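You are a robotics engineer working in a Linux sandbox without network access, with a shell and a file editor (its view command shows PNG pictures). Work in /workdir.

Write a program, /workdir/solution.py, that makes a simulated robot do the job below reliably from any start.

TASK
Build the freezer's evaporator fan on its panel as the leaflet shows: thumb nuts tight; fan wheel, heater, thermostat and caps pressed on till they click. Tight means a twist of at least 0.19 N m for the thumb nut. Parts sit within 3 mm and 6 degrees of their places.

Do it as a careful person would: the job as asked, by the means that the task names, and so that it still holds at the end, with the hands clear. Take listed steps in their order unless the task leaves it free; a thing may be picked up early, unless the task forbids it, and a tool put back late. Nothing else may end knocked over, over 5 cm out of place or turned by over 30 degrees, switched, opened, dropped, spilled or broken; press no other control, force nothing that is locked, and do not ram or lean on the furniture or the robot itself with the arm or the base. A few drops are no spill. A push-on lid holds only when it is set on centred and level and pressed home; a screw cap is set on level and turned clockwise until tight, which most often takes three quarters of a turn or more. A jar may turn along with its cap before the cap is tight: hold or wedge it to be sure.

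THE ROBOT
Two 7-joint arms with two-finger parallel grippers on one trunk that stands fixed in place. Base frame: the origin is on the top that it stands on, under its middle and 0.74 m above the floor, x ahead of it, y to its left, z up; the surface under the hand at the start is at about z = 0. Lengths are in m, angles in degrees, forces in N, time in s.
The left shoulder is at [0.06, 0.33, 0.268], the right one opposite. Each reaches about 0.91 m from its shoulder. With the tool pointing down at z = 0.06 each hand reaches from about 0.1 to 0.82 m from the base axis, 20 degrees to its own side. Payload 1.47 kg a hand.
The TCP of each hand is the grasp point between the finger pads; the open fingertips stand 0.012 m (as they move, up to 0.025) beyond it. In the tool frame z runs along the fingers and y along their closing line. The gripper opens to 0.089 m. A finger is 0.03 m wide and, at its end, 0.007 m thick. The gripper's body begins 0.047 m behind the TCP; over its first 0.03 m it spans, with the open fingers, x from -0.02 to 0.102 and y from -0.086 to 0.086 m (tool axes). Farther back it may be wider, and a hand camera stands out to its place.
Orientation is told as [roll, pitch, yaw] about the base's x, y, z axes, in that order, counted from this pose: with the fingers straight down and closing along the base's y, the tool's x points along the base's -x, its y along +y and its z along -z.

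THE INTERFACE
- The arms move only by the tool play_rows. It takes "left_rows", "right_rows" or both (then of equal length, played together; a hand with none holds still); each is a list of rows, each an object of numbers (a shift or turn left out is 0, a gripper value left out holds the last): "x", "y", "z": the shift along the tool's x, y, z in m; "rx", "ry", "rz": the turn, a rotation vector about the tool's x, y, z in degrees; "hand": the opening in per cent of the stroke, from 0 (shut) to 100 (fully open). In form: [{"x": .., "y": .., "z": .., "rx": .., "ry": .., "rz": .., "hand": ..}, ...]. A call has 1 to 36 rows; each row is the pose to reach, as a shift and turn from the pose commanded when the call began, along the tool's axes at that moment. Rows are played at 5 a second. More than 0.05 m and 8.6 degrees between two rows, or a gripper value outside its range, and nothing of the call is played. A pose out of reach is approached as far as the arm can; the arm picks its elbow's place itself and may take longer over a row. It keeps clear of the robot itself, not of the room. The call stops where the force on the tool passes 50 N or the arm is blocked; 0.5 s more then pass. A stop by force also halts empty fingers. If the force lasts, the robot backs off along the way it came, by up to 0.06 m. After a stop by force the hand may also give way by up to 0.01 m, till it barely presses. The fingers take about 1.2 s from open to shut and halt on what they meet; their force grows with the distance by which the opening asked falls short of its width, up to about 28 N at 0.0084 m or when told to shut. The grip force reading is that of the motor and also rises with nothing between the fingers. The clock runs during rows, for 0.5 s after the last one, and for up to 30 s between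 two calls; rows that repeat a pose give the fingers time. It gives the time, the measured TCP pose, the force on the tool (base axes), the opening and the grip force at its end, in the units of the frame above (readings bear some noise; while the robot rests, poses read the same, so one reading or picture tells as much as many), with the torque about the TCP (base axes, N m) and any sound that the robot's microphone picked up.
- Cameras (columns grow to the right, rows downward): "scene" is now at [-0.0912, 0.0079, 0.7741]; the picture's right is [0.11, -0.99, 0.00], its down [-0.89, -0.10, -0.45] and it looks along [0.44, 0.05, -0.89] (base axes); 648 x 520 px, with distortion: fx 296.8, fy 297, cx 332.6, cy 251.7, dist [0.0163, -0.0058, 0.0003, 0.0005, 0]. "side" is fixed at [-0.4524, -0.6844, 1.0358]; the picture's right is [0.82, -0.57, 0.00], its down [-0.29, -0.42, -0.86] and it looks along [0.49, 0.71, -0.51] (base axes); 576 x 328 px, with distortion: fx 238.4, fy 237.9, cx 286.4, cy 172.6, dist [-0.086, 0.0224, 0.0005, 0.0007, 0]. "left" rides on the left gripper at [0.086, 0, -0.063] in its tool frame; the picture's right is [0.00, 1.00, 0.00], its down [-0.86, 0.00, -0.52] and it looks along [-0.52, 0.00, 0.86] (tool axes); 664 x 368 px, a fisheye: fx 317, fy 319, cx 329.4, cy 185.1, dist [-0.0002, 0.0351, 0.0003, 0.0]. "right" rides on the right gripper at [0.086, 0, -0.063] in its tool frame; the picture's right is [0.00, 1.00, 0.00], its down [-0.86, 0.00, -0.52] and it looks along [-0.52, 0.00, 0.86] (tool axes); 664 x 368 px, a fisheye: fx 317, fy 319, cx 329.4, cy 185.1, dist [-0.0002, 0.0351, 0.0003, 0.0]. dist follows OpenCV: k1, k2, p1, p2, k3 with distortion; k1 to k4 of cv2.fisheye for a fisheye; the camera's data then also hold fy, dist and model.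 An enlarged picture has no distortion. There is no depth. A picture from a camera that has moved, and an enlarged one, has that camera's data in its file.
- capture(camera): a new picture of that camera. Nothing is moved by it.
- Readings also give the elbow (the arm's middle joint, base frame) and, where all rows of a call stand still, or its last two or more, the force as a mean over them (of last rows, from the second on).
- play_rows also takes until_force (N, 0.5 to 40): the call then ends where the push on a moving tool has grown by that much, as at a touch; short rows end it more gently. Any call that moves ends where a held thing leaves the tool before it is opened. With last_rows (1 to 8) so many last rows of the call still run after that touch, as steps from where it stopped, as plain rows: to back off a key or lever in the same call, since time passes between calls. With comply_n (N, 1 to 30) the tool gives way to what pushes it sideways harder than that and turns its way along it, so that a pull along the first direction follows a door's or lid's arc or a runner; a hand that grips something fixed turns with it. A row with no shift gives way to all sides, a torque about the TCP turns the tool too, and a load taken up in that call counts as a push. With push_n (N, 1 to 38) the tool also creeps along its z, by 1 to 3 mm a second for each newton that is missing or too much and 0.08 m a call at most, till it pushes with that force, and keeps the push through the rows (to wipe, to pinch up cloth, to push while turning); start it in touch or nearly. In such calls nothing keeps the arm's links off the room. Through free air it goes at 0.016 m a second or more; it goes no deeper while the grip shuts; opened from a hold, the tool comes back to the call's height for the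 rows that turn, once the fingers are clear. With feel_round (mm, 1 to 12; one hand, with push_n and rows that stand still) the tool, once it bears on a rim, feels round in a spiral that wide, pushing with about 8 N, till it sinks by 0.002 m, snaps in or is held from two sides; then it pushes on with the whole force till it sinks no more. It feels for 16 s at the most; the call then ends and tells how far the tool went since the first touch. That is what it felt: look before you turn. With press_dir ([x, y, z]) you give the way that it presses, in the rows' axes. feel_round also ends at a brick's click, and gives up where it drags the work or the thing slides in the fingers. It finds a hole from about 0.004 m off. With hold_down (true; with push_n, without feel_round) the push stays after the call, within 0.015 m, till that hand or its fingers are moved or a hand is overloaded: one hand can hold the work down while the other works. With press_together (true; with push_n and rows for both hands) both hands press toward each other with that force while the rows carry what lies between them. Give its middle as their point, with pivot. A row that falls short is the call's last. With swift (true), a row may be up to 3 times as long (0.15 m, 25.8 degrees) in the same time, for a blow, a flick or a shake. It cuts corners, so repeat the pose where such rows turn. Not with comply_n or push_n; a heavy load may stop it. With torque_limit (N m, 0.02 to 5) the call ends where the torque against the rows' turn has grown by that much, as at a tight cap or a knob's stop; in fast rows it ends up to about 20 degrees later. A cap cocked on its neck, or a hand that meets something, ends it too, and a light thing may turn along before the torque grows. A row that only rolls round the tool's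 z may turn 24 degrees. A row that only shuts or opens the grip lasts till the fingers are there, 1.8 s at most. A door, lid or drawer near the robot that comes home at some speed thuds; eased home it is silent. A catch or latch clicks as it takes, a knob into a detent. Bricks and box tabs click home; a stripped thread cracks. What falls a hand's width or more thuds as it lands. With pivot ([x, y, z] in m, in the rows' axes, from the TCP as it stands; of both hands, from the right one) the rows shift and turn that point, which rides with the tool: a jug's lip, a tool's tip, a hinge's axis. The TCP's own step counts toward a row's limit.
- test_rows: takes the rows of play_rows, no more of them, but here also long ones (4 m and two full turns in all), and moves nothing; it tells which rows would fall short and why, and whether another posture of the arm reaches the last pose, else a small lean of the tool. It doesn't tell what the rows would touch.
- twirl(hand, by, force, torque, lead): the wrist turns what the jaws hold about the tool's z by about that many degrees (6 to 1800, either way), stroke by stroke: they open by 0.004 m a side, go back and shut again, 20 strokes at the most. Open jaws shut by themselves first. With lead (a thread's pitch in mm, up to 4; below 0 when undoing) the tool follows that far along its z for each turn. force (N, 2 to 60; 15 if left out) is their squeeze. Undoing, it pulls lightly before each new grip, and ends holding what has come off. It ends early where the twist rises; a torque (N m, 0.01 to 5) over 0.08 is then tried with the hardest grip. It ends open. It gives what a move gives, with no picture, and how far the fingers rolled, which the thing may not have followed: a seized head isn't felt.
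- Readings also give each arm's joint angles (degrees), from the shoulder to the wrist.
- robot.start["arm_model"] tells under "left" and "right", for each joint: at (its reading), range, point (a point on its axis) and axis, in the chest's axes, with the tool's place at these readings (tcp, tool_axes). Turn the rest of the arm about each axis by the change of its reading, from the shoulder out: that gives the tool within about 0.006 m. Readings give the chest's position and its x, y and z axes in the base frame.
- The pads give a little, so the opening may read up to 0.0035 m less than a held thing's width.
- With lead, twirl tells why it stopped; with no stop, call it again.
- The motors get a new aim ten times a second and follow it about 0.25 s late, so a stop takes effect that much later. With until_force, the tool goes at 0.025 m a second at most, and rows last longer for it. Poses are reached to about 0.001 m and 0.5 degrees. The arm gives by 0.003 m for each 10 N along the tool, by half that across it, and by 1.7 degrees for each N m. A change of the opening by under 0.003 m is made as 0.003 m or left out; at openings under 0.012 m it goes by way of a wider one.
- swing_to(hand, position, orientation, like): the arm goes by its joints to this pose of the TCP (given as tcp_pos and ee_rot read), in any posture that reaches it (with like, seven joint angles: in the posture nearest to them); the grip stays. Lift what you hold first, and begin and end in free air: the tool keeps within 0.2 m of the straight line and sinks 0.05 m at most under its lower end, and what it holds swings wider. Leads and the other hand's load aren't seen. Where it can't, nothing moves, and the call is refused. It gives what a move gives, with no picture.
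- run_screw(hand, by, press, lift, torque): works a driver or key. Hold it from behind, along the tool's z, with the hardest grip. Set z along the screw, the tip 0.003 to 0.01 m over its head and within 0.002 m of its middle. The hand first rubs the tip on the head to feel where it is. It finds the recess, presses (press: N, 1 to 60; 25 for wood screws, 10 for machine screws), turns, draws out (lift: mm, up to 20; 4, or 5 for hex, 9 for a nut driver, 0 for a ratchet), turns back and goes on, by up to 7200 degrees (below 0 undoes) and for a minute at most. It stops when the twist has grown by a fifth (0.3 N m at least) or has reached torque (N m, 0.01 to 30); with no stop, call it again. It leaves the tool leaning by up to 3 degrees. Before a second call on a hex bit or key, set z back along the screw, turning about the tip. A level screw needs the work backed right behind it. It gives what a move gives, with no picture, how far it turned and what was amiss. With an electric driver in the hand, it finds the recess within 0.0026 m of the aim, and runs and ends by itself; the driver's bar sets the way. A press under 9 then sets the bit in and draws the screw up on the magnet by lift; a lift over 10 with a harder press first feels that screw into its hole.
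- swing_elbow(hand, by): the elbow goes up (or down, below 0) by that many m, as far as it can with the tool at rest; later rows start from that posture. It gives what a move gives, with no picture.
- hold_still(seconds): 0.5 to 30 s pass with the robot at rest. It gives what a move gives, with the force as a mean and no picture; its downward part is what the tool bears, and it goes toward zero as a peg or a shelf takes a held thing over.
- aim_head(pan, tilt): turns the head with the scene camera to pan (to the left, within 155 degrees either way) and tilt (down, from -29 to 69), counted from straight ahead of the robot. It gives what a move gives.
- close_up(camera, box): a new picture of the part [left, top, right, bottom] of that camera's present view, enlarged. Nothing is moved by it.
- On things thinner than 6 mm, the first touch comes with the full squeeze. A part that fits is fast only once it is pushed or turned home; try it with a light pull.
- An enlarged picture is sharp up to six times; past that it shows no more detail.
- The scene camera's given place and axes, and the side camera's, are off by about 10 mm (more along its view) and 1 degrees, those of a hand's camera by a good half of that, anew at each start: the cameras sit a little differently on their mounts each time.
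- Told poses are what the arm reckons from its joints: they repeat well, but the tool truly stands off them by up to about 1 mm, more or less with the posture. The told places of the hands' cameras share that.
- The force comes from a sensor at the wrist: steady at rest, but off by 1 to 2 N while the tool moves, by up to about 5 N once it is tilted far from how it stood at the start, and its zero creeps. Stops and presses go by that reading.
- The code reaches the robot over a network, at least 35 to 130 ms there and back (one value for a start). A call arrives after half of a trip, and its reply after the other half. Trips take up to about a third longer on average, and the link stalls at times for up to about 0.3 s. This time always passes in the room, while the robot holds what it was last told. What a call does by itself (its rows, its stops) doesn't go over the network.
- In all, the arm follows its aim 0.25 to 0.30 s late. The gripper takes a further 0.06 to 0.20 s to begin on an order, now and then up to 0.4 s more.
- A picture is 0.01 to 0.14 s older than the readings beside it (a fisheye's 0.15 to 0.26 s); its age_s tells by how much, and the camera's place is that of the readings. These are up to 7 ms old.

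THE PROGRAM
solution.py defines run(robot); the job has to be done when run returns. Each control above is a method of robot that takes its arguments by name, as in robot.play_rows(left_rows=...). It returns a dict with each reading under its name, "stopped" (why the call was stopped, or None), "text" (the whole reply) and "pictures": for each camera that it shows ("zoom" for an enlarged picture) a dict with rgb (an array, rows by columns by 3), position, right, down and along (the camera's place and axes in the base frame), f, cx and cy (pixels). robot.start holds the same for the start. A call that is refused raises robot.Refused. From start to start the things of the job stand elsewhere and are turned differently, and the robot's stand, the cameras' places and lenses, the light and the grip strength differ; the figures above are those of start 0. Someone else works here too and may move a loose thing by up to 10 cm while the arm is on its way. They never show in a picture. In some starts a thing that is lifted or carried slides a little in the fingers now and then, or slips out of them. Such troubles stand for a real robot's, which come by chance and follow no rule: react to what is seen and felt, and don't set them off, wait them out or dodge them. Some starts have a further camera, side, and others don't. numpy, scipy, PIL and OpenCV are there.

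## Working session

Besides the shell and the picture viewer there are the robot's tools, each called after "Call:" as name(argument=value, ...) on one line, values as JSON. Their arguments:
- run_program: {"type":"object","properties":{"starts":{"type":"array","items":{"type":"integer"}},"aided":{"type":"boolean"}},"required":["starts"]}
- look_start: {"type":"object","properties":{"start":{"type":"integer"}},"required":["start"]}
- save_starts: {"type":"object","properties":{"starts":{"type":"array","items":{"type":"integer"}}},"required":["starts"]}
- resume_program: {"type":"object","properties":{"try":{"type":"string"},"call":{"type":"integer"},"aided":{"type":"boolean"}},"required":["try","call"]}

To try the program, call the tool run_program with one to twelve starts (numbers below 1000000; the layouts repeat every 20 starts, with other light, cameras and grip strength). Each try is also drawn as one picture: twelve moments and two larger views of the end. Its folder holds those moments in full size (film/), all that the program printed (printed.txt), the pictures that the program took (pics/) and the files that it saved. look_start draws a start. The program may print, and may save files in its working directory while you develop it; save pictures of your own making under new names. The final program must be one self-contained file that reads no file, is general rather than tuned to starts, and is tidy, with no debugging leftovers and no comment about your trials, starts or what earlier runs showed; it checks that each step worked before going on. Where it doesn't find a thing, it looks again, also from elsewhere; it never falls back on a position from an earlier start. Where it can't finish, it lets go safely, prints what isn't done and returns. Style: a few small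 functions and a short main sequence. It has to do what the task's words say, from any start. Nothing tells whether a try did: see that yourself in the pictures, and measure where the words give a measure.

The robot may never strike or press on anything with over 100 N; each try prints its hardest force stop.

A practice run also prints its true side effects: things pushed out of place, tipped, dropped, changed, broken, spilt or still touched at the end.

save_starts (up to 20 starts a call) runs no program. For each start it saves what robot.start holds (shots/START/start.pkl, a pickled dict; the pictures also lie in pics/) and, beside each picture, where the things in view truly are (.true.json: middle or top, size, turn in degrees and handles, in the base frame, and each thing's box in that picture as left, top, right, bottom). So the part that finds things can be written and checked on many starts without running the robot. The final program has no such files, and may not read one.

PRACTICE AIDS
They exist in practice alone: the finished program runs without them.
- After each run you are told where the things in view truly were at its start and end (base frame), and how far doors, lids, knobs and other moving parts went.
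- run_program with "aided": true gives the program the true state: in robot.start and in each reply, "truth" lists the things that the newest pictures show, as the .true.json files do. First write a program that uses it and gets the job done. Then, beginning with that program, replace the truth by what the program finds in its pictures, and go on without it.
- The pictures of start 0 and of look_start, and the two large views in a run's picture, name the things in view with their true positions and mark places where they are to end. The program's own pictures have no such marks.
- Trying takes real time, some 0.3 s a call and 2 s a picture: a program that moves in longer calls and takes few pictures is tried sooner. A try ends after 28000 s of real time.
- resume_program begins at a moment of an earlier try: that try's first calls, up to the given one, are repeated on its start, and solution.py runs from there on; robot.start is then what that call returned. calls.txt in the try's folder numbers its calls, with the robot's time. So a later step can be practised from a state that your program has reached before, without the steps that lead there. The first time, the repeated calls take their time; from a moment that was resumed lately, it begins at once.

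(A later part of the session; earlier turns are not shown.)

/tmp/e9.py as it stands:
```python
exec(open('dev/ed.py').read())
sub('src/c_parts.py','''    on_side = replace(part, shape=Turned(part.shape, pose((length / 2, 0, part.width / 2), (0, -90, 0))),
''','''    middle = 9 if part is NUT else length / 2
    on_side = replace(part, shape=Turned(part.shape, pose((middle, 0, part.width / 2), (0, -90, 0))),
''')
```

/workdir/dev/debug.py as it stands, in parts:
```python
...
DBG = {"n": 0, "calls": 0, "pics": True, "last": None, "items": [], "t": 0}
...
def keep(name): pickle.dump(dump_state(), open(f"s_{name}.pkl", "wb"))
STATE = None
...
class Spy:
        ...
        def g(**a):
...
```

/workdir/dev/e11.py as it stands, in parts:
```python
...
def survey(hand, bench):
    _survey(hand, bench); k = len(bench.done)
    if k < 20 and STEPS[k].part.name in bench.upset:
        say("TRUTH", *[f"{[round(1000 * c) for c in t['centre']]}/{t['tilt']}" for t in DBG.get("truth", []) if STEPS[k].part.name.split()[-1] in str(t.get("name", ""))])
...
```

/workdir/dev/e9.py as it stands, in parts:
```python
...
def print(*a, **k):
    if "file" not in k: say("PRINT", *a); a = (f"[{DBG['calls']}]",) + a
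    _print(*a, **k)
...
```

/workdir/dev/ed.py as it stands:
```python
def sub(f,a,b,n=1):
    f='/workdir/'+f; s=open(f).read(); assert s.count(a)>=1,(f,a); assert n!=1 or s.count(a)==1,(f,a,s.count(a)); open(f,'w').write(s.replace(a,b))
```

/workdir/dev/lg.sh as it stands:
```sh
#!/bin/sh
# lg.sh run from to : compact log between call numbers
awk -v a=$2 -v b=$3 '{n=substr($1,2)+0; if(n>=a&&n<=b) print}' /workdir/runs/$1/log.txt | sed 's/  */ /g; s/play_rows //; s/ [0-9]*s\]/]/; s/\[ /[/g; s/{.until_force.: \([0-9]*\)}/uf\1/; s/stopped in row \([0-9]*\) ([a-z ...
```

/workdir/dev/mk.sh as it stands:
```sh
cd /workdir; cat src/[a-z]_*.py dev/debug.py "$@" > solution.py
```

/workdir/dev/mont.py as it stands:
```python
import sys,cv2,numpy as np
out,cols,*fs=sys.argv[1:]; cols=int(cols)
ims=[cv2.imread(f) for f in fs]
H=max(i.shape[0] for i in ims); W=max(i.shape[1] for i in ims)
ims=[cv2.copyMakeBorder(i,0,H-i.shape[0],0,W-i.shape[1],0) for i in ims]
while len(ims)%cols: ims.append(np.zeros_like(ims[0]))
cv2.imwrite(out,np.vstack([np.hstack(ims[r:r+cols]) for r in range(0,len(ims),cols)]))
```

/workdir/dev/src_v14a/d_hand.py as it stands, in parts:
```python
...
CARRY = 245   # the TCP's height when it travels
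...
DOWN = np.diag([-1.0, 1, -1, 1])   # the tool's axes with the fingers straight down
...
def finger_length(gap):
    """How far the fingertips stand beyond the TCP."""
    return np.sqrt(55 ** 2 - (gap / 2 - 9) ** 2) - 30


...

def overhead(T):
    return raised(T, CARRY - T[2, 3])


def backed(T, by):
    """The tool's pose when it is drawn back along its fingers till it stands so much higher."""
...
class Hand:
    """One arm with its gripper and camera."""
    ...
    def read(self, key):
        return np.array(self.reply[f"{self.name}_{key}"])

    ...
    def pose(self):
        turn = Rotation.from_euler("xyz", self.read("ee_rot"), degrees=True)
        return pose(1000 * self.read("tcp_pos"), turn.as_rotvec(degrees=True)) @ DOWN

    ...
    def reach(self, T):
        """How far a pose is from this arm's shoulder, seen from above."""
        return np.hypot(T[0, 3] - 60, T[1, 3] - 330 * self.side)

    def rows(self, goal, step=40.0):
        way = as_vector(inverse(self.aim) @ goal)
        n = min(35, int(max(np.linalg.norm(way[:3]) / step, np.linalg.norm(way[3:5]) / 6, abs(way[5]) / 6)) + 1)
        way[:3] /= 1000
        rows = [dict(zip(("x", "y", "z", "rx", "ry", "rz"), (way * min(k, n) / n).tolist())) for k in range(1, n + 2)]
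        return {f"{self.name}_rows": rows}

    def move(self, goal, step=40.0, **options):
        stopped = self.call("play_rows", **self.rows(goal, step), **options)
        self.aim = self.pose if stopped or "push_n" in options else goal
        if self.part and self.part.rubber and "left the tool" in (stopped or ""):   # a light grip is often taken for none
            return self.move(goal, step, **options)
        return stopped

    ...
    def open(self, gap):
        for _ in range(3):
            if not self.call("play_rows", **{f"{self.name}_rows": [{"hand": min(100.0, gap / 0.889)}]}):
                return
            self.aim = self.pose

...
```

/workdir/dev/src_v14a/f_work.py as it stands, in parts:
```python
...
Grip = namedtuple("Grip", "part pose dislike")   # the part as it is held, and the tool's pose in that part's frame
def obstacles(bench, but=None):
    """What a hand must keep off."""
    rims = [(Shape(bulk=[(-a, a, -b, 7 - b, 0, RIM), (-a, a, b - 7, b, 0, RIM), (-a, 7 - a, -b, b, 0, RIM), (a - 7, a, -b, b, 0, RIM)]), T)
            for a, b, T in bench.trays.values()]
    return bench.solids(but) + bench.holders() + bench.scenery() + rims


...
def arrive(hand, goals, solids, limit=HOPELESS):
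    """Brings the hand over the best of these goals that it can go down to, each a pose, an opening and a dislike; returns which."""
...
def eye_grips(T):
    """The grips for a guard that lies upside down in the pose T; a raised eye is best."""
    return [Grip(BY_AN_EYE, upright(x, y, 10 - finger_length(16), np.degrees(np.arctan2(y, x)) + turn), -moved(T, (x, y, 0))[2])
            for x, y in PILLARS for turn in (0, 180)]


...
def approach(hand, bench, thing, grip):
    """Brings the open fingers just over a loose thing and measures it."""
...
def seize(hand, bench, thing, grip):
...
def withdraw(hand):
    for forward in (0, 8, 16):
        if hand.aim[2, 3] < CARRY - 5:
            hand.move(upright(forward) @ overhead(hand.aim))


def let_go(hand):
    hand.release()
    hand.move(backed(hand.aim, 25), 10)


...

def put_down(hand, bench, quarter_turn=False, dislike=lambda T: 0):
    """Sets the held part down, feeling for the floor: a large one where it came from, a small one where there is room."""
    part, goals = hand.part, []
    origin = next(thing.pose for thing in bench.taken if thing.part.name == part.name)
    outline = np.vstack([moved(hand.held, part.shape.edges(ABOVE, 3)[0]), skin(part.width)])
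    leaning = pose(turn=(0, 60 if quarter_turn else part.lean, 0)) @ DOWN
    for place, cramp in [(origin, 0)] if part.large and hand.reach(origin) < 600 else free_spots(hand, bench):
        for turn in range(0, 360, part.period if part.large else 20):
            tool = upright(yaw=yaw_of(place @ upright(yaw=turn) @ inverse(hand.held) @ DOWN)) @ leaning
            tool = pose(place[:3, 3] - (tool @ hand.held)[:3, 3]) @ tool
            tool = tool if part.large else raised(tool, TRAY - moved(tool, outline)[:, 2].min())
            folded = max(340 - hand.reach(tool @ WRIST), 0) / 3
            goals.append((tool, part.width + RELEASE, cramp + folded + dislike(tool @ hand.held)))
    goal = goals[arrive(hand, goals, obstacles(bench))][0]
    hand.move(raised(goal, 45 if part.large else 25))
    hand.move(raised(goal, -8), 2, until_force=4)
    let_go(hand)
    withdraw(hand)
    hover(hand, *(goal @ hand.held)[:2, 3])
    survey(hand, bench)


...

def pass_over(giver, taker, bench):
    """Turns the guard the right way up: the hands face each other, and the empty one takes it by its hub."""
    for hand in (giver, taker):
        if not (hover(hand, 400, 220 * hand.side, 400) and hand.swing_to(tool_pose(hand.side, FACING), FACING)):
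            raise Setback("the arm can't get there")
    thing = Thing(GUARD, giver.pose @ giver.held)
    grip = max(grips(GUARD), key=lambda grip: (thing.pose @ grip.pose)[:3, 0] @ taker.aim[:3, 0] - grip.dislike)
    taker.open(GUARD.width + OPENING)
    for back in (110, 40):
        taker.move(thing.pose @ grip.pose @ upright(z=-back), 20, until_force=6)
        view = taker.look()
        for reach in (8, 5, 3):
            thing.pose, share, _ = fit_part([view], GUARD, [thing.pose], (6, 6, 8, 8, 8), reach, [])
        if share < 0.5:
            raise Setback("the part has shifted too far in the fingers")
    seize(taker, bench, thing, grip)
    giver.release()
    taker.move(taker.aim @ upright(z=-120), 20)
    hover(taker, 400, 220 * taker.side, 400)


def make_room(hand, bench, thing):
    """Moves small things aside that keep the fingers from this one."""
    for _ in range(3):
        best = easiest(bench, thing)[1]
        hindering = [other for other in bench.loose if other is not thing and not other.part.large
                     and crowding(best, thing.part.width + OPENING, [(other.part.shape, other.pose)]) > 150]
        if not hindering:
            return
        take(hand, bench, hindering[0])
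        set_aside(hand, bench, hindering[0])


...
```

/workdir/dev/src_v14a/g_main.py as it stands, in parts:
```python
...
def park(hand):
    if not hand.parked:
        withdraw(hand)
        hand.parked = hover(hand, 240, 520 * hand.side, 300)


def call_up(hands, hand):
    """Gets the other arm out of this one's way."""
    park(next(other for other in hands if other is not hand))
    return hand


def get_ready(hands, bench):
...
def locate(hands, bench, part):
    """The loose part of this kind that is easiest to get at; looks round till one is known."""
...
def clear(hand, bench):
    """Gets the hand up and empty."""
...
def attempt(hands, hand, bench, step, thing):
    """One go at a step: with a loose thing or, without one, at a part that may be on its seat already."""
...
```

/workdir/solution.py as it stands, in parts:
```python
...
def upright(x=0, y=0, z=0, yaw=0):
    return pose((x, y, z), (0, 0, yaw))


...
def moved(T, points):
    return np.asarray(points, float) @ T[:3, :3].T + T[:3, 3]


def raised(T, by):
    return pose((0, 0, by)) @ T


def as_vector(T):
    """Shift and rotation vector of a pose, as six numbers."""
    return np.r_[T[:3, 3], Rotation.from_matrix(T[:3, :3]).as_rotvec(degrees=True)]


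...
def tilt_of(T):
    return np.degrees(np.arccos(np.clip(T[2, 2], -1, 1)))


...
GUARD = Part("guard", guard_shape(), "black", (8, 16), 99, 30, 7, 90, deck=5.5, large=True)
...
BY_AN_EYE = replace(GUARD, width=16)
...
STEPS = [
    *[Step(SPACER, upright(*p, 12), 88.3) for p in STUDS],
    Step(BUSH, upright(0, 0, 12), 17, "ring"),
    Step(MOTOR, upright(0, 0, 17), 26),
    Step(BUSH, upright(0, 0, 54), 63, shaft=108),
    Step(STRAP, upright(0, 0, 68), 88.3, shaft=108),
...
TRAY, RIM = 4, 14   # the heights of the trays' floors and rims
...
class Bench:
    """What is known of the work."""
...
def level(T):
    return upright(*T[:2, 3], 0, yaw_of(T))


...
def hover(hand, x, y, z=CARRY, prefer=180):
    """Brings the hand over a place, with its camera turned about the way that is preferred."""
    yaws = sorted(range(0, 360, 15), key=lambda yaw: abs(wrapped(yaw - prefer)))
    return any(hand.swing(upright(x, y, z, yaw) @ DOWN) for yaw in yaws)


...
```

View /workdir/viz/a.png

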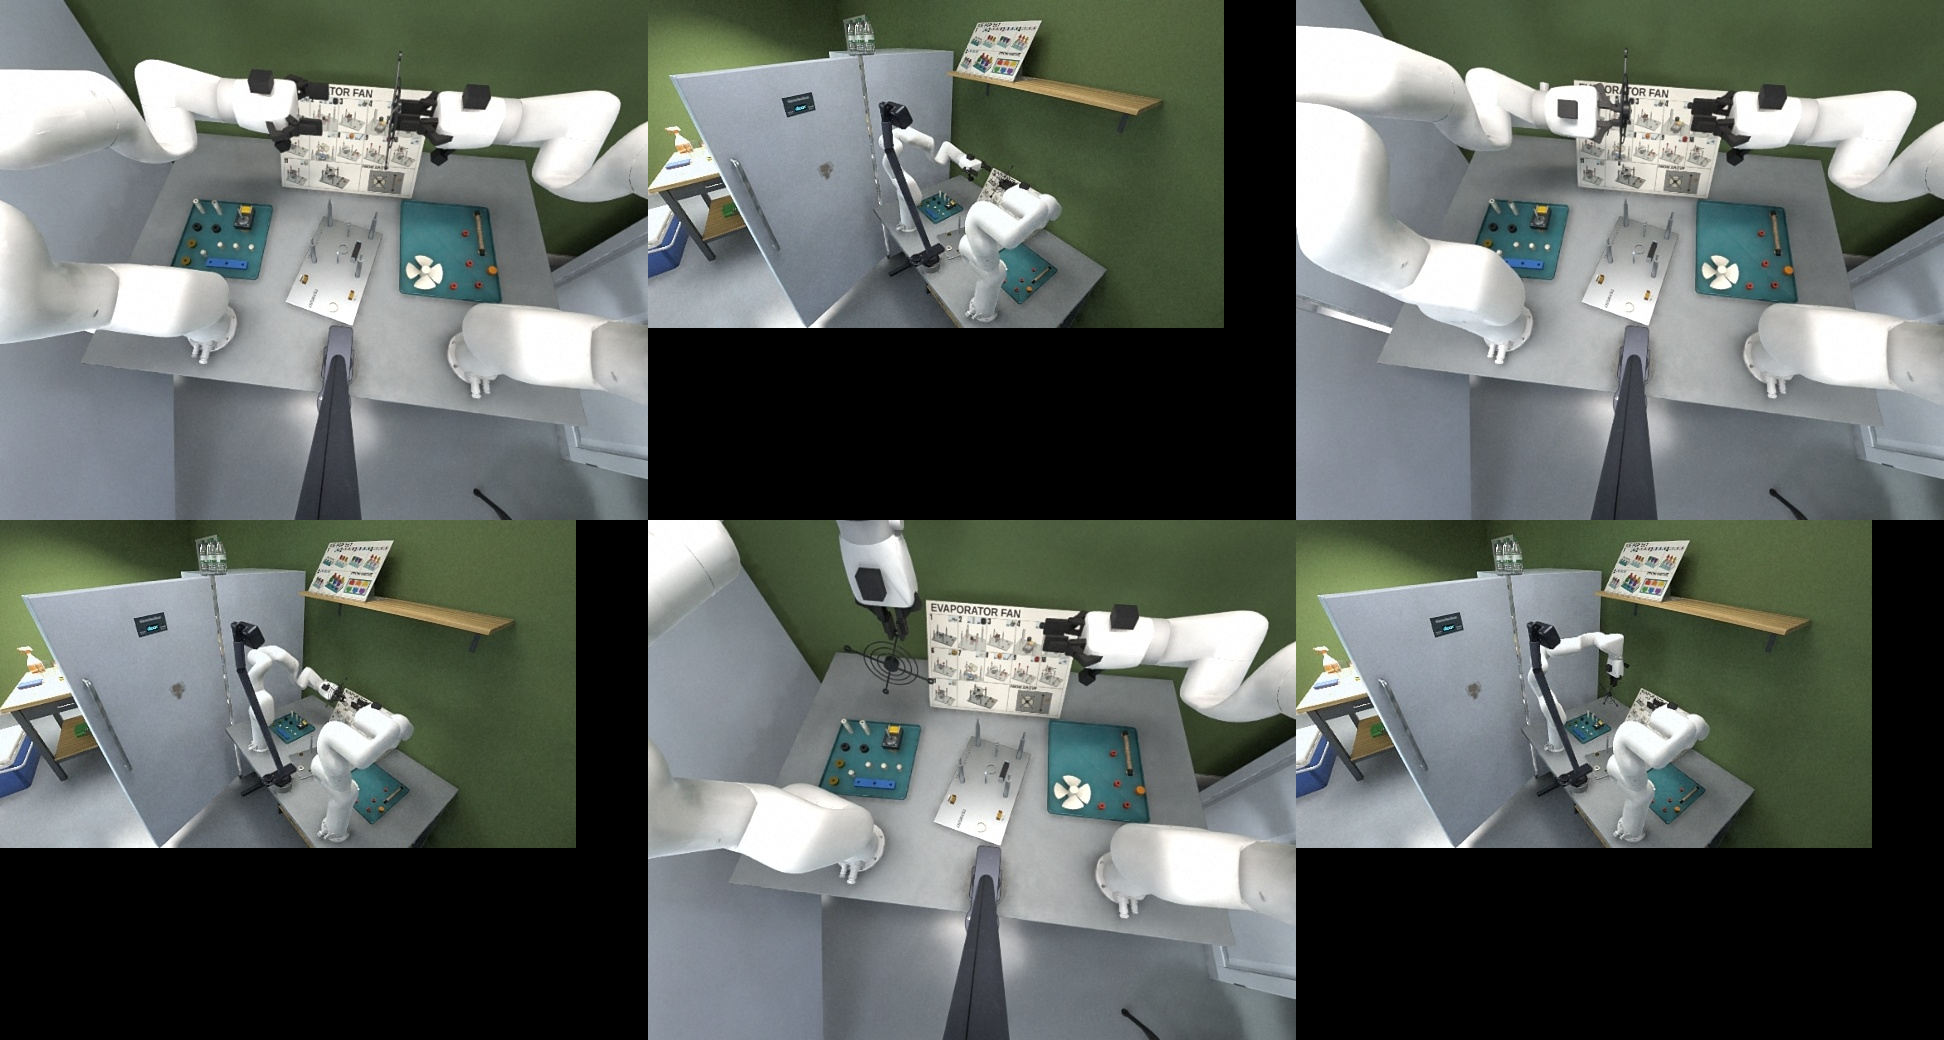

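```bash
cd /workdir; cp dev/src_v13/g_main.py src/g_main.py; cp dev/src_v13/d_hand.py src/d_hand.py; python3 - <<'EOF'
exec(open('/workdir/dev/ed.py').read())
import re
s=open('src/f_work.py').read()
a=s.index('def pass_over'); b=s.index('def make_room')
open('src/f_work.py','w').write(s[:a]+s[b:])
sub('src/f_work.py','''    return [Grip(BY_AN_EYE, upright(x, y, 10 - finger_length(16), np.degrees(np.arctan2(y, x)) + turn), -moved(T, (x, y, 0))[2])
            for x, y in PILLARS for turn in (0, 180)]''','''    return [Grip(BY_AN_EYE, upright(x, y, 10 - finger_length(16), np.degrees(np.arctan2(y, x))), -moved(T, (x, y, 0))[2])
            for x, y in PILLARS]''')
sub('src/d_hand.py','''def overhead(T):
    return raised(T, CARRY - T[2, 3])


''','')
sub('src/d_hand.py','''    def rows(self, goal, step=40.0):''','''    def overhead(self, T):
        """The pose over T at the height of travel, which is greater for a guard that hangs by an eye."""
        return raised(T, CARRY + 150 * (self.part is BY_AN_EYE) - T[2, 3])

    def rows(self, goal, step=40.0):''')
for f in ('src/f_work.py','src/g_main.py'):
    s=open(f).read(); open(f,'w').write(s.replace('overhead(','hand.overhead('))
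sub('src/f_work.py','if hand.aim[2, 3] < CARRY - 5:','if hand.aim[2, 3] < hand.overhead(hand.aim)[2, 3] - 5:')
sub('src/f_work.py','''def put_down(hand, bench, quarter_turn=False, dislike=lambda T: 0):
    """Sets the held part down, feeling for the floor: a large one where it came from, a small one where there is room."""
    part, goals = hand.part, []
    origin = next(thing.pose for thing in bench.taken if thing.part.name == part.name)
''','''def leave(hand, bench, place):
    """Lets go of a part that has been set down at this place, and sees how it lies."""
    let_go(hand)
    withdraw(hand)
    hover(hand, *place[:2, 3])
    survey(hand, bench)


def turn_over(hand, bench, origin):
    """Lays a guard that hangs by an eye in its tray, the right way up: the tool leans till the far eye trails, and goes down in an arc."""
    middle = raised(bench.trays.get(origin[1, 3] > 0, [level(origin)])[-1], TRAY)
    arc = [pose((220 * np.sin(a) - 120, 0, max(181 * np.cos(a), 20)), (0, 55, 0)) @ upright(z=17) @ DOWN
           for a in np.radians((20, 35, 50, 65, 90))]
    headings = [middle @ upright(yaw=turn) for turn in range(0, 360, 20)]
    heading = headings[arrive(hand, [(T @ arc[-1], 22, 0) for T in headings], obstacles(bench))]
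    for goal in arc:
        hand.move(heading @ goal, 10, until_force=8)
    leave(hand, bench, middle)


def put_down(hand, bench, quarter_turn=False, dislike=lambda T: 0):
    """Sets the held part down, feeling for the floor: a large one where it came from, a small one where there is room."""
    part, goals = hand.part, []
    origin = next(thing.pose for thing in bench.taken if thing.part.name == part.name)
    if part is BY_AN_EYE:
        return turn_over(hand, bench, origin)
''')
sub('src/f_work.py','''    hand.move(raised(goal, -8), 2, until_force=4)
    let_go(hand)
    withdraw(hand)
    hover(hand, *(goal @ hand.held)[:2, 3])
    survey(hand, bench)
''','''    hand.move(raised(goal, -8), 2, until_force=4)
    leave(hand, bench, goal @ hand.held)
''')
EOF
grep -n "overhead" src/*.py dev/debug.py dev/e9.py dev/e11.py | cut -c1-170
cat > dev/e12.py <<'EOF'

# practice only: lays the guard upside down, then tries to get it back
FACING = (0, -21, 0, 143, 90, 90, 58)
def shots(robot, tag, cams=("scene",)):
    for cam in cams:
        try: cv2.imwrite(f"x{DBG['calls']:04d}_{tag}_{cam}.jpg", robot.capture(camera=cam)["pictures"][cam]["rgb"][..., ::-1])
        except Exception: pass
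def flip_upright(robot, hands, bench):
    """takes the upright guard by an eye and lays it over: it ends upside down"""
    thing = locate(hands, bench, GUARD)
    hand = call_up(hands, min(hands, key=lambda h: h.reach(thing.pose)))
    opts = [Grip(BY_AN_EYE, upright(x, y, 1 + finger_length(16), np.degrees(np.arctan2(y, x)) + 180) @ DOWN, 0) for x, y in PILLARS]
    grip = opts[arrive(hand, [(thing.pose @ g.pose, 25, 0) for g in opts], obstacles(bench, thing))]
    approach(hand, bench, thing, grip); seize(hand, bench, thing, grip); withdraw(hand); shots(robot, "hang")
    bench.upset.add("guard"); put_down(hand, bench); shots(robot, "laid")
def experiment(robot):
    hands, bench = [Hand(robot, "left"), Hand(robot, "right")], Bench()
    get_ready(hands, bench)
    if not STATE: flip_upright(robot, hands, bench); keep("flipped")
    for go in range(4):
        thing = locate(hands, bench, GUARD); print("guard", as_vector(thing.pose), tilt_of(thing.pose))
        if tilt_of(thing.pose) < 90: break
        attempt(call_up(hands, min(hands, key=lambda h: h.reach(thing.pose))), bench, STEPS[15], thing); shots(robot, "back")
    for h in hands: park(h)
_run = experiment
EOF
sh dev/mk.sh dev/e9.py dev/e12.py; python3 -c "import ast;ast.parse(open('solution.py').read())"
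```

```text
src/d_hand.py:150:    def overhead(self, T):
src/f_work.py:46:            joints = [postures(hand.side, T, flipped) for T in (goal, hand.overhead(backed(goal, 40)))]
src/f_work.py:56:        if crowding(entrance, gap, solids) < limit and hand.swing(hand.overhead(entrance), flipped) and hand.can_move(margin @ goal):
src/f_work.py:229:        if hand.aim[2, 3] < hand.overhead(hand.aim)[2, 3] - 5:
src/f_work.py:230:            hand.move(upright(forward) @ hand.overhead(hand.aim))
src/g_main.py:68:        lost_over_seat = thing and apart(hand.pose, hand.overhead(bench.panel @ step.seat)) < 60   # the seat is visited first
```

Call:
run_program(starts=[0])

```text
start 0: the program ran to its end; ended at 136 s after 42 calls; force stops 0; side effects: none; picture: runs/055_start0/film.png
truly, at the start (base frame, m): fan panel middle [0.262, 0.03, 0.073], turned 167.0 degrees; motor bush middle [0.341, 0.46, 0.011], turned -89.0 degrees; motor bush middle [0.343, 0.402, 0.011], turned -89.0 degrees; fan motor middle [0.379, 0.318, 0.053], turned -89.0 degrees; long spacer middle [0.401, 0.463, 0.032], turned -89.0 degrees; long spacer middle [0.403, 0.408, 0.032], turned -89.0 degrees; motor strap middle [0.234, 0.339, 0.009], turned -89.0 degrees; fan guard middle [0.426, -0.24, 0.012], turned -90.0 degrees; red grommet middle [0.41, -0.338, 0.01], turned 13.0 degrees; red grommet middle [0.311, -0.341, 0.01], turned -90.0 degrees; red grommet middle [0.238, -0.292, 0.01], turned 40.0 degrees; red grommet middle [0.249, -0.36, 0.01], turned 146.0 degrees; thumb nut middle [0.283, 0.455, 0.011], turned -89.0 degrees; thumb nut middle [0.227, 0.454, 0.011], turned -89.0 degrees; evaporator fan wheel middle [0.27, -0.214, 0.019], turned -90.0 degrees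; push cap middle [0.288, 0.37, 0.014], turned -89.0 degrees
truly, at the end (base frame, m): fan panel middle [0.262, 0.03, 0.073], turned 167.0 degrees; motor bush middle [0.341, 0.46, 0.011], turned -89.0 degrees; motor bush middle [0.343, 0.402, 0.011], turned -89.0 degrees; fan motor middle [0.379, 0.318, 0.053], turned -89.0 degrees; long spacer middle [0.401, 0.463, 0.032], turned -89.0 degrees; long spacer middle [0.403, 0.408, 0.032], turned -89.0 degrees; motor strap middle [0.234, 0.339, 0.009], turned -89.0 degrees; fan guard middle [0.388, -0.258, 0.012], turned 180.0 degrees; red grommet middle [0.41, -0.338, 0.01], turned 13.0 degrees; red grommet middle [0.311, -0.341, 0.01], turned -90.0 degrees; red grommet middle [0.238, -0.292, 0.01], turned 40.0 degrees; red grommet middle [0.249, -0.36, 0.01], turned 146.0 degrees; thumb nut middle [0.283, 0.455, 0.011], turned -89.0 degrees; thumb nut middle [0.227, 0.454, 0.011], turned -89.0 degrees; evaporator fan wheel middle [0.27, -0.214, 0.019], turned -90.0 degrees; push cap middle [0.288, 0.37, 0.014], turned -89.0 degrees
CRASH Setback('the part slipped out of the fingers')
```

```bash
cd /workdir; sh dev/lg.sh 055_start0 26 100 190 | grep -v "^ " | head -40; python3 dev/mont.py viz/a.png 2 runs/055_start0/x*.jpg runs/055_start0/film/$(ls runs/055_start0/film | tail -1) $(ls runs/055_start0/v*.jpg | tail -1)
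```

```text
[26] swing_to [362. -303.4 244.9] [0.1, 0.1, 45.5] F [0.0, 0.0, -0.4] gap 88.9 [5 -34 0 145 0 69 140]
[27] CROWD 1 dislike 0 lean 0
[29] [362. -303.6 245. ] [0.1, 0.0, 45.1] F [-0.5, -0.1, -0.2] gap 24.7 
[30] [360.8 -304.9 71.5] [0.1, 0.1, 45.1] F [-0.2, 0.1, -0.2] gap 24.7 
[32] uf6 [361.5 -304.6 30. ] [0.1, 0.1, 45.1] F [-0.2, -0.1, -0.4] gap 24.7 
[33] [361.9 -304.6 30. ] [0.1, 0.0, 45.1] F [0.0, -0.1, 0.4] gap 16.1 
[34] [362. -304.3 394.5] [0.1, 0.1, 45.1] F [-0.3, -0.1, -0.9] gap 16.1 
[36] swing_to [273.4 -429.1 395.4] [0.0, 55.1, -119.9] F [-0.4, -0.1, -1.0] gap 16.1 [0 -59 -44 136 19 91 -87]
[37] CROWD 43 dislike 0 lean 55
[38] uf8 [373.3 -254.2 183.7] [0.0, 55.0, -120.0] F [-0.2, -0.1, -0.9] gap 16.1 
[39] uf8 [348. -298.5 161.6] [-0.1, 55.1, -120.0] F [-0.3, -0.3, 0.0] gap 15.6 
[40] uf8 [326.8 -335.3 130.2] [0.1, 55.1, -120.0] F [-0.4, -0.1, -0.4] gap 15.1 
[41] uf8 [320.9 -347.4 112.2] [0.1, 55.2, -119.9] F [-0.2, 0.1, -0.1] gap 0.0 r3 the held thing the tool
[42] [320.9 -347.4 112.1] [0.1, 55.2, -119.9] F [-0.4, -0.1, -0.2] gap 22.1 
[42] CRASH Traceback (most recent call last):
[42] END cpu 45
```

View /workdir/viz/a.png

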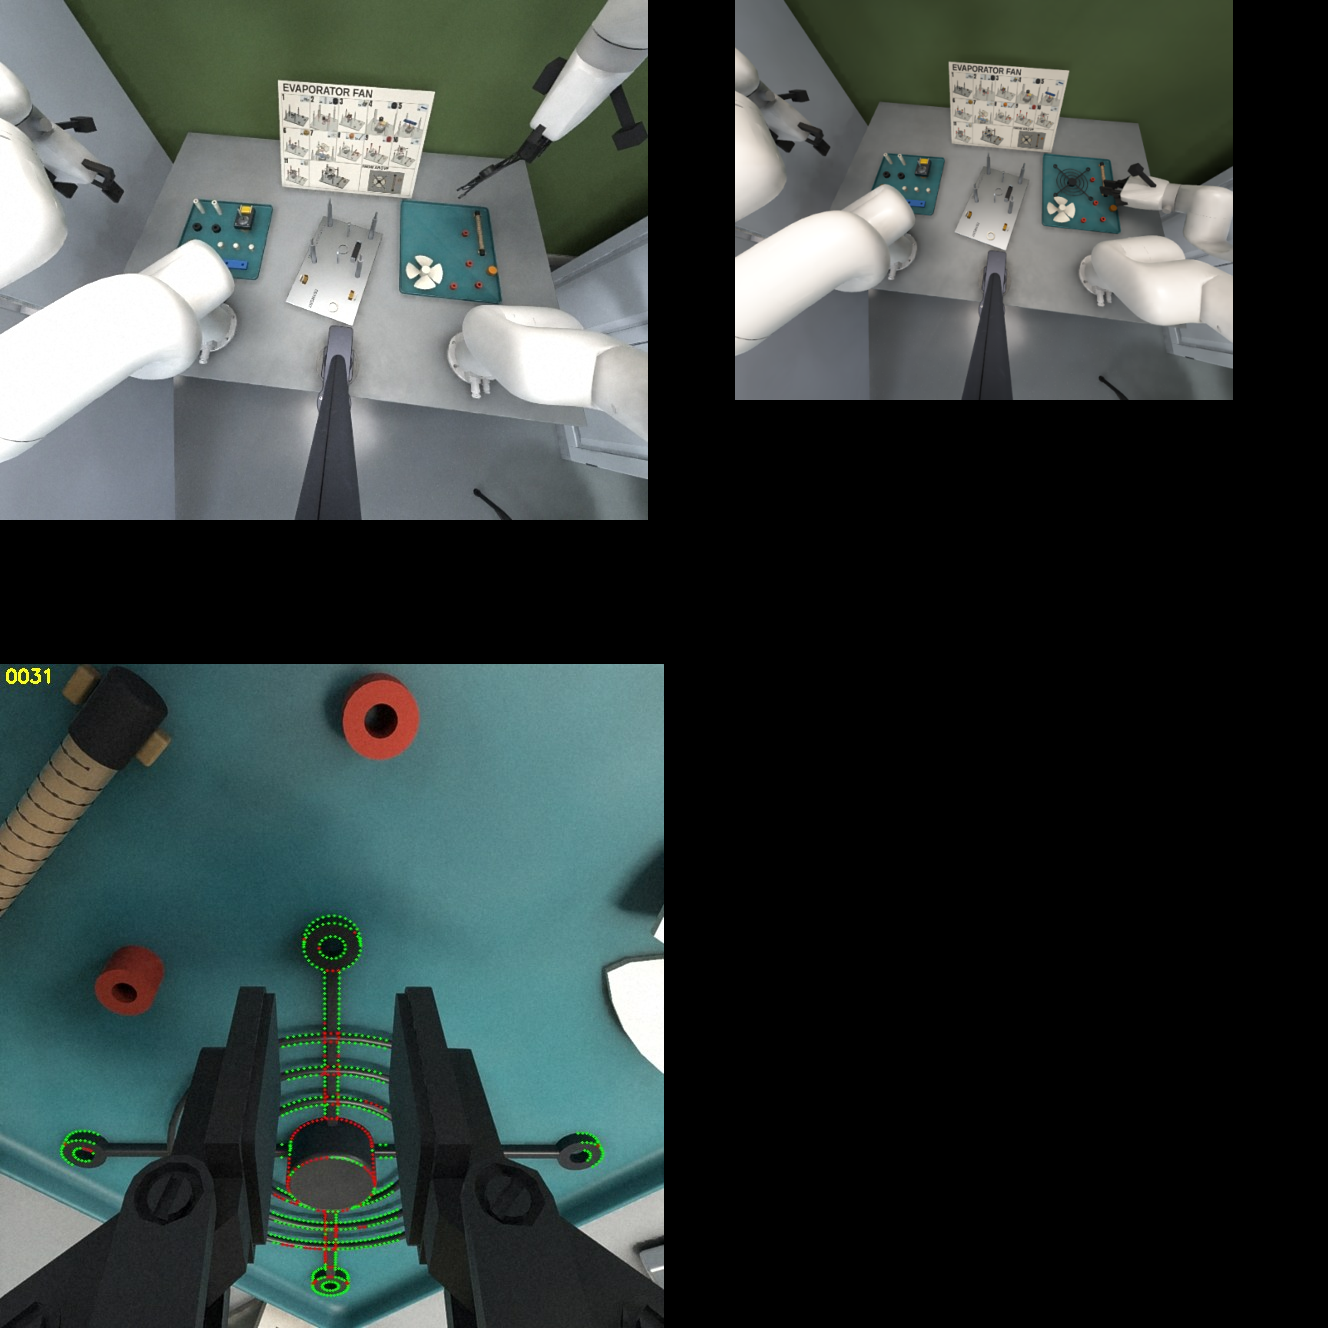

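```bash
cd /workdir; python3 - <<'EOF'
exec(open('/workdir/dev/ed.py').read())
sub('dev/e12.py','''    bench.upset.add("guard"); put_down(hand, bench); shots(robot, "laid")''','''    bench.upset.add("guard")
    try: put_down(hand, bench)
    except Setback as s: print("flip", s); clear(hand, bench); survey(hand, bench)
    shots(robot, "laid")''')
EOF
sh dev/mk.sh dev/e9.py dev/e12.py
```

```text
(no output)
```

Call:
run_program(starts=[0,3])

```text
start 0: the program ran to its end; ended at 231 s after 72 calls; force stops 0; side effects: none; picture: runs/056_start0/film.png
truly, at the start (base frame, m): fan panel middle [0.262, 0.03, 0.073], turned 167.0 degrees; motor bush middle [0.341, 0.46, 0.011], turned -89.0 degrees; motor bush middle [0.343, 0.402, 0.011], turned -89.0 degrees; fan motor middle [0.379, 0.318, 0.053], turned -89.0 degrees; long spacer middle [0.401, 0.463, 0.032], turned -89.0 degrees; long spacer middle [0.403, 0.408, 0.032], turned -89.0 degrees; motor strap middle [0.234, 0.339, 0.009], turned -89.0 degrees; fan guard middle [0.426, -0.24, 0.012], turned -90.0 degrees; red grommet middle [0.41, -0.338, 0.01], turned 13.0 degrees; red grommet middle [0.311, -0.341, 0.01], turned -90.0 degrees; red grommet middle [0.238, -0.292, 0.01], turned 40.0 degrees; red grommet middle [0.249, -0.36, 0.01], turned 146.0 degrees; thumb nut middle [0.283, 0.455, 0.011], turned -89.0 degrees; thumb nut middle [0.227, 0.454, 0.011], turned -89.0 degrees; evaporator fan wheel middle [0.27, -0.214, 0.019], turned -90.0 degrees; push cap middle [0.288, 0.37, 0.014], turned -89.0 degrees
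truly, at the end (base frame, m): fan panel middle [0.262, 0.03, 0.073], turned 167.0 degrees; motor bush middle [0.341, 0.46, 0.011], turned -89.0 degrees; motor bush middle [0.343, 0.402, 0.011], turned -89.0 degrees; fan motor middle [0.379, 0.318, 0.053], turned -89.0 degrees; long spacer middle [0.401, 0.463, 0.032], turned -89.0 degrees; long spacer middle [0.403, 0.408, 0.032], turned -89.0 degrees; motor strap middle [0.234, 0.339, 0.009], turned -89.0 degrees; fan guard middle [0.337, -0.284, 0.022], turned 114.0 degrees; red grommet middle [0.41, -0.338, 0.01], turned 13.0 degrees; red grommet middle [0.311, -0.333, 0.01], turned -92.0 degrees; red grommet middle [0.238, -0.292, 0.01], turned 40.0 degrees; red grommet middle [0.249, -0.36, 0.01], turned 146.0 degrees; thumb nut middle [0.283, 0.455, 0.011], turned -89.0 degrees; thumb nut middle [0.227, 0.454, 0.011], turned -89.0 degrees; evaporator fan wheel middle [0.262, -0.22, 0.02], turned -94.0 degrees; push cap middle [0.288, 0.37, 0.014], turned -89.0 degrees
[48] guard [ 333.53 -274.42   23.9  -169.16  -48.66    5.58] 174.6767673782118
[71] guard [ 338.64 -284.38   16.68    1.75    6.25   24.54] 6.439520375520696

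start 3: the program ran to its end; ended at 321 s after 107 calls; force stops 0; side effects: none; picture: runs/056_start3/film.png
truly, at the start (base frame, m): fan panel middle [0.294, 0.031, 0.073], turned -87.0 degrees; motor bush middle [0.312, 0.434, 0.011], turned -81.0 degrees; motor bush middle [0.321, 0.377, 0.011], turned -81.0 degrees; fan motor middle [0.367, 0.298, 0.053], turned -81.0 degrees; long spacer middle [0.371, 0.445, 0.032], turned -81.0 degrees; long spacer middle [0.379, 0.39, 0.032], turned -81.0 degrees; motor strap middle [0.221, 0.301, 0.009], turned -81.0 degrees; fan guard middle [0.376, -0.24, 0.012], turned -90.0 degrees; red grommet middle [0.251, -0.379, 0.01], turned -62.0 degrees; red grommet middle [0.238, -0.332, 0.01], turned -115.0 degrees; red grommet middle [0.221, -0.298, 0.01], turned -90.0 degrees; red grommet middle [0.184, -0.296, 0.01], turned 157.0 degrees; thumb nut middle [0.255, 0.422, 0.011], turned -81.0 degrees; thumb nut middle [0.2, 0.414, 0.011], turned -81.0 degrees; evaporator fan wheel middle [0.22, -0.214, 0.019], turned -90.0 degrees; push cap middle [0.271, 0.339, 0.014], turned -81.0 degrees
truly, at the end (base frame, m): fan panel middle [0.294, 0.031, 0.073], turned -87.0 degrees; motor bush middle [0.312, 0.434, 0.011], turned -81.0 degrees; motor bush middle [0.321, 0.377, 0.011], turned -81.0 degrees; fan motor middle [0.367, 0.298, 0.053], turned -81.0 degrees; long spacer middle [0.371, 0.445, 0.032], turned -81.0 degrees; long spacer middle [0.379, 0.39, 0.032], turned -81.0 degrees; motor strap middle [0.221, 0.301, 0.009], turned -81.0 degrees; fan guard middle [0.273, -0.279, 0.022], turned -53.0 degrees; red grommet middle [0.251, -0.38, 0.01], turned -62.0 degrees; red grommet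 middle [0.238, -0.332, 0.01], turned -115.0 degrees; red grommet middle [0.221, -0.298, 0.01], turned -90.0 degrees; red grommet middle [0.184, -0.296, 0.01], turned 157.0 degrees; thumb nut middle [0.255, 0.422, 0.011], turned -81.0 degrees; thumb nut middle [0.2, 0.414, 0.011], turned -81.0 degrees; evaporator fan wheel middle [0.216, -0.213, 0.02], turned -88.0 degrees; push cap middle [0.271, 0.339, 0.014], turned -81.0 degrees
[43] flip the part slipped out of the fingers
[46] guard [ 315.08 -260.62   21.29 -176.25  -30.08    4.38] 176.9659490856248
[52] guard: the part is not where it was
[55] guard [ 317.34 -260.37   21.35  177.46   28.92   -0.4 ] 179.67357998825688
[61] guard: the part is not where it was
[64] guard [ 317.38 -260.53   21.42  177.48   28.69   -0.35] 179.6848918054243
[70] guard: the part is not where it was
[73] guard [ 317.39 -260.77   21.23  177.53   28.76   -0.4 ] 179.69709672169964
```

```bash
cd /workdir; sh dev/lg.sh 056_start0 36 100 170 | grep -v "^ " | head -50; echo; sh dev/lg.sh 056_start3 44 110 170 | grep -v "^ " | head -80; python3 dev/mont.py viz/a.png 3 runs/056_start3/v0052.jpg runs/056_start3/v0061.jpg runs/056_start3/v0070.jpg runs/056_start0/x*laid*.jpg  runs/056_start0/x*back*.jpg runs/056_start3/v0049.jpg
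```

```text
[36] swing_to [272.6 -428.4 395. ] [-0.5, 55.1, -120.2] F [-0.1, -0.3, -0.9] gap 16.1 [0 -59 -44 136 19 91 -87]
[37] CROWD 42 dislike 0 lean 55
[38] uf8 [373.1 -253.7 183.6] [-0.5, 55.0, -120.3] F [-0.3, -0.2, -0.6] gap 16.1 
[39] uf8 [347.6 -297.8 161.7] [0.1, 54.8, -119.8] F [-0.2, -0.2, -0.3] gap 16.1 
[40] uf8 [326.6 -335.3 130.3] [0.1, 54.8, -119.9] F [-0.5, -0.3, -0.3] gap 15.6 
[41] uf8 [311.4 -362.2 90.5] [0.1, 54.8, -119.9] F [-0.1, -0.3, -0.2] gap 15.1 
[42] uf8 [301.3 -379.4 34.4] [-0.1, 55.0, -120.0] F [0.4, 1.0, 3.7] gap 15.1 
[43] [301.4 -379.4 34.5] [-0.1, 54.9, -120.0] F [-0.5, 0.0, 0.3] gap 22.4 
[44] [282.7 -410.2 58.1] [-0.1, 54.9, -120.0] F [-0.6, 0.2, 0.0] gap 22.4 
[45] [282.9 -410.5 245.2] [-0.1, 54.8, -120.0] F [-0.4, 0.1, -0.3] gap 22.4 
[46] swing_to [357.6 -280.6 244.6] [-0.2, 0.0, 179.9] F [-0.3, 0.0, -0.2] gap 22.4 [9 -34 0 145 0 69 9]
[47] SEEN guard tilt 0 334@[334. -274. 24.] 334@[334. -274. 24.]
[47] SEEN fan wheel tilt 0 93@[263. -220. 5.] 94@[263. -220. 5.]
[48] PRINT guard [333.53 -274.42 23.9 -169.16 -48.66 5.58] 174.6767673782118
[49] swing_to [358.2 -188.4 244.9] [-4.9, 1.8, -102.9] F [-0.5, 0.1, 0.0] gap 22.4 [35 -26 -11 138 0 70 -52]
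[50] CROWD 1 dislike -27 lean 5
[51] SEEN grommet tilt 0 20@[312. -341. 4.]
[52] [358.1 -188.6 245. ] [-4.9, 1.8, -103.0] F [-0.4, 0.0, -0.2] gap 25.2 
[53] uf8 [356.6 -186.7 81.5] [-5.0, 1.7, -102.5] F [-0.5, 0.2, 0.3] gap 25.2 
[55] uf6 [353.4 -186.1 35.7] [-5.2, 0.6, -102.5] F [-0.3, 0.0, 0.3] gap 25.2 
[56] [353.5 -186.1 35.6] [-5.2, 0.6, -102.5] F [-0.5, 0.1, 0.5] gap 15.6 
[57] uf9 [356.7 -187.2 76.9] [-5.4, 0.1, -102.6] F [-0.6, 0.0, -0.4] gap 15.6 
[58] [356.4 -187.2 394.9] [-5.2, 0.5, -102.6] F [-0.3, 0.3, -0.6] gap 15.6 
[59] swing_to [273.6 -429. 394.8] [0.4, 54.8, -119.5] F [-0.4, 0.1, -0.7] gap 15.6 [0 -59 -44 136 19 90 -87]
[60] CROWD 26 dislike 0 lean 55
[61] uf8 [369.6 -264.3 196.9] [0.1, 55.3, -119.8] F [-0.5, -0.2, 1.8] gap 15.6 r30 TOUCH
[62] uf8 [364.9 -270.8 194.1] [0.3, 55.6, -119.7] F [-0.4, 0.1, -0.6] gap 15.6 r2 TOUCH
[63] uf8 [362.6 -281. 190.6] [0.9, 56.0, -119.5] F [-0.5, -0.1, -0.4] gap 15.6 r2 TOUCH
[64] uf8 [310.6 -361.3 90.4] [0.0, 54.9, -119.9] F [-0.4, 0.0, 0.1] gap 15.6 
[65] uf8 [300.5 -379. 33.8] [0.0, 54.9, -119.9] F [0.6, 0.2, 2.2] gap 15.6 
[66] [299.8 -379.2 33.6] [-0.1, 54.8, -119.9] F [-0.7, 0.2, 0.1] gap 21.6 
[67] [281.6 -410. 58.1] [-0.1, 54.8, -120.0] F [-0.5, 0.1, 0.1] gap 21.6 
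[68] [281.8 -410.8 244.7] [-0.2, 54.8, -119.8] F [-0.7, -0.1, 0.3] gap 21.6 
[69] swing_to [358. -280.2 245.1] [0.0, 0.1, 179.9] F [-0.4, 0.3, 0.5] gap 21.6 [9 -34 0 145 0 69 10]
[70] SEEN guard tilt 0 363@[339. -284. 17.]
[70] SEEN grommet tilt 0 16@[312. -333. 4.]
[71] PRINT guard [338.64 -284.38 16.68 1.75 6.25 24.54] 6.439520375520696
[72] swing_to [240. -519.8 300.1] [-0.1, 0.1, 179.9] F [-0.5, 0.2, 0.3] gap 21.6 [-48 -44 1 141 1 82 -47]
[72] END cpu 72

[44] [258.4 -369.6 244.9] [0.2, 55.0, -119.9] F [1.0, -0.4, 0.5] gap 22.0 
[45] SEEN guard tilt 0 231@[315. -261. 21.] 233@[315. -261. 21.]
[46] PRINT guard [315.08 -260.62 21.29 -176.25 -30.08 4.38] 176.9659490856248
[47] swing_to [399.5 -300.7 244.8] [0.7, -2.8, 154.4] F [0.1, 0.0, -0.2] gap 22.0 [6 -24 -2 136 0 70 30]
[48] CROWD 1 dislike -17 lean 3
[50] [399.3 -300.8 244.8] [0.7, -2.9, 154.4] F [0.1, 0.0, -0.3] gap 24.8 
[51] uf8 [399.1 -300.8 76.3] [0.2, 0.2, 153.5] F [0.2, 0.1, -0.2] gap 24.8 
[52] PRINT guard: the part is not where it was
[53] [398.6 -300.9 245.2] [0.3, 0.2, 153.4] F [0.6, 0.1, -0.3] gap 24.8 
[54] SEEN guard tilt 0 285@[317. -260. 21.]
[54] SEEN cap tilt 0 12@[359. -181. 4.]
[55] PRINT guard [317.34 -260.37 21.35 177.46 28.92 -0.4 ] 179.67357998825688
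[56] swing_to [398.6 -300.9 245. ] [0.3, 0.2, 153.4] F [0.4, 0.1, -0.3] gap 24.8 [5 -26 0 139 0 67 32]
[57] CROWD 1 dislike -11 lean 0
[59] [398.6 -300.9 245. ] [0.3, 0.2, 153.4] F [0.4, -0.1, -0.3] gap 24.8 
[60] uf8 [398. -300.7 75.8] [0.3, 0.0, 153.5] F [0.1, 0.0, 0.0] gap 24.8 
[61] PRINT guard: the part is not where it was
[62] [398.3 -300.3 245.3] [0.4, 0.1, 153.4] F [0.4, -0.1, -0.3] gap 24.8 
[63] SEEN guard tilt 0 254@[317. -261. 21.]
[64] PRINT guard [317.38 -260.53 21.42 177.48 28.69 -0.35] 179.6848918054243
[65] swing_to [398.4 -300.3 245.1] [0.4, 0.1, 153.4] F [0.1, -0.2, -0.3] gap 24.8 [5 -26 0 139 0 67 32]
[66] CROWD 1 dislike -1 lean 0
[68] [398.4 -300.4 245.1] [0.4, 0.1, 153.4] F [0.3, 0.0, -0.1] gap 24.8 
[69] uf8 [398.1 -300.7 76.2] [0.3, 0.0, 153.5] F [0.1, -0.1, -0.1] gap 24.8 
[70] PRINT guard: the part is not where it was
[71] [398.4 -300.9 245.3] [0.4, 0.1, 153.4] F [0.2, -0.1, -0.3] gap 24.8 
[72] SEEN guard tilt 0 229@[317. -261. 21.]
[73] PRINT guard [317.39 -260.77 21.23 177.53 28.76 -0.4 ] 179.69709672169964
[74] swing_to [413. -329.8 437.5] [-0.2, 50.2, 179.8] F [1.1, -0.9, 0.0] gap 24.8 [0 -60 0 150 0 40 0]
[75] swing_to [433.3 -320.1 528.9] [-74.2, 37.0, 115.3] F [1.3, -1.4, 0.4] gap 24.8 [0 -60 0 150 50 20 0]
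[76] swing_to [432.8 -330.6 537.1] [-93.0, -9.8, 107.3] F [1.8, -1.9, 0.7] gap 24.8 [-1 -60 0 150 100 18 0]
[77] swing_to [431.5 -348. 511.1] [-103.5, -53.7, 106.6] F [1.7, -2.1, 0.7] gap 24.8 [-2 -60 2 150 142 11 4]
[78] swing_to [350.4 -394.6 359.3] [-36.3, -54.8, 30.8] F [0.8, -1.3, -0.1] gap 24.8 [2 -60 0 151 157 -30 4]
[79] swing_to [277.6 -341.2 245.3] [0.1, 0.2, 63.3] F [0.0, -0.4, -0.4] gap 24.8 [55 -30 -39 135 160 -70 -37]
[80] CROWD 5 dislike -22 lean 0
[82] [277.5 -341.3 245.2] [0.1, 0.2, 63.2] F [-0.1, -0.2, -0.2] gap 24.8 
[83] uf8 [274.8 -341.6 77.3] [0.2, 0.2, 63.3] F [0.2, -0.2, -0.2] gap 24.8 
[85] uf6 [273.5 -338.8 34.2] [-0.2, -0.1, 63.3] F [0.0, -0.2, -0.2] gap 24.8 
[86] [273.5 -338.8 34.2] [-0.2, -0.1, 63.3] F [0.1, -0.3, -0.2] gap 15.9 
[87] uf9 [274. -339.9 74.4] [-0.3, 0.0, 63.3] F [-0.1, -0.3, -0.9] gap 15.6 
[88] [273.8 -339.2 395.1] [-0.2, -0.4, 63.7] F [0.1, 0.0, -1.0] gap 15.9 
[89] swing_to [350.5 -394.8 359.8] [-36.0, -54.4, 30.7] F [0.7, -1.1, -1.0] gap 15.2 [2 -60 0 150 157 -31 3]
[90] swing_to [431.3 -348.2 511.1] [-103.8, -54.0, 106.8] F [1.6, -2.3, -0.7] gap 15.2 [0 -60 0 150 146 10 0]
[91] swing_to [432.8 -330.7 537. ] [-93.0, -9.5, 107.1] F [1.8, -1.7, 0.0] gap 15.2 [-1 -60 0 150 100 17 0]
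[92] swing_to [432.7 -319.6 528.6] [-74.1, 37.2, 115.2] F [1.5, -1.5, -0.2] gap 15.2 [0 -60 0 150 50 20 0]
[93] swing_to [412.8 -330. 436.7] [-0.2, 49.9, 179.8] F [1.1, -0.8, -0.9] gap 14.9 [0 -60 0 150 0 40 0]
[94] swing_to [224.2 -430. 395.3] [0.2, 55.0, -119.8] F [1.1, -0.6, -0.3] gap 14.9 [-10 -60 -43 136 19 99 -91]
[95] CROWD 39 dislike 0 lean 55
[96] uf8 [324.5 -254.9 183.3] [0.0, 54.9, -119.9] F [0.9, -0.6, -0.1] gap 14.9 
[97] uf8 [299.1 -299.4 161.8] [-0.1, 54.9, -120.0] F [1.1, -0.4, -0.2] gap 14.9 
[98] uf8 [278.1 -335.5 130.2] [-0.1, 55.0, -119.9] F [0.9, -0.4, 0.1] gap 14.9 
[99] uf8 [262.7 -362.5 90.3] [0.2, 55.0, -119.8] F [1.0, -0.9, 0.7] gap 14.9 
[100] uf8 [253.3 -379.3 37.4] [0.2, 54.9, -119.7] F [1.1, -0.8, 0.6] gap 14.9 r8 TOUCH
[101] [253.2 -378.9 37.2] [-0.3, 55.3, -120.1] F [1.2, -0.7, 0.7] gap 22.0 
[102] [235.3 -410.6 62. ] [-0.2, 55.2, -120.1] F [1.0, -0.5, 0.6] gap 22.0 
[103] [234.8 -411.5 244.6] [-0.4, 55.1, -120.3] F [0.9, -0.7, 0.6] gap 22.0 
[104] swing_to [309.5 -281.5 245.5] [-0.2, 0.0, -179.8] F [-0.2, -0.3, -0.2] gap 22.0 [11 -46 0 151 0 74 10]
[105] SEEN guard tilt 0 346@[274. -280. 15.]
[107] swing_to [239.8 -520.4 300.5] [-0.1, 0.0, 179.8] F [0.1, -0.5, -0.3] gap 22.0 [-48 -44 1 141 1 82 -47]
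[107] END cpu 99
```

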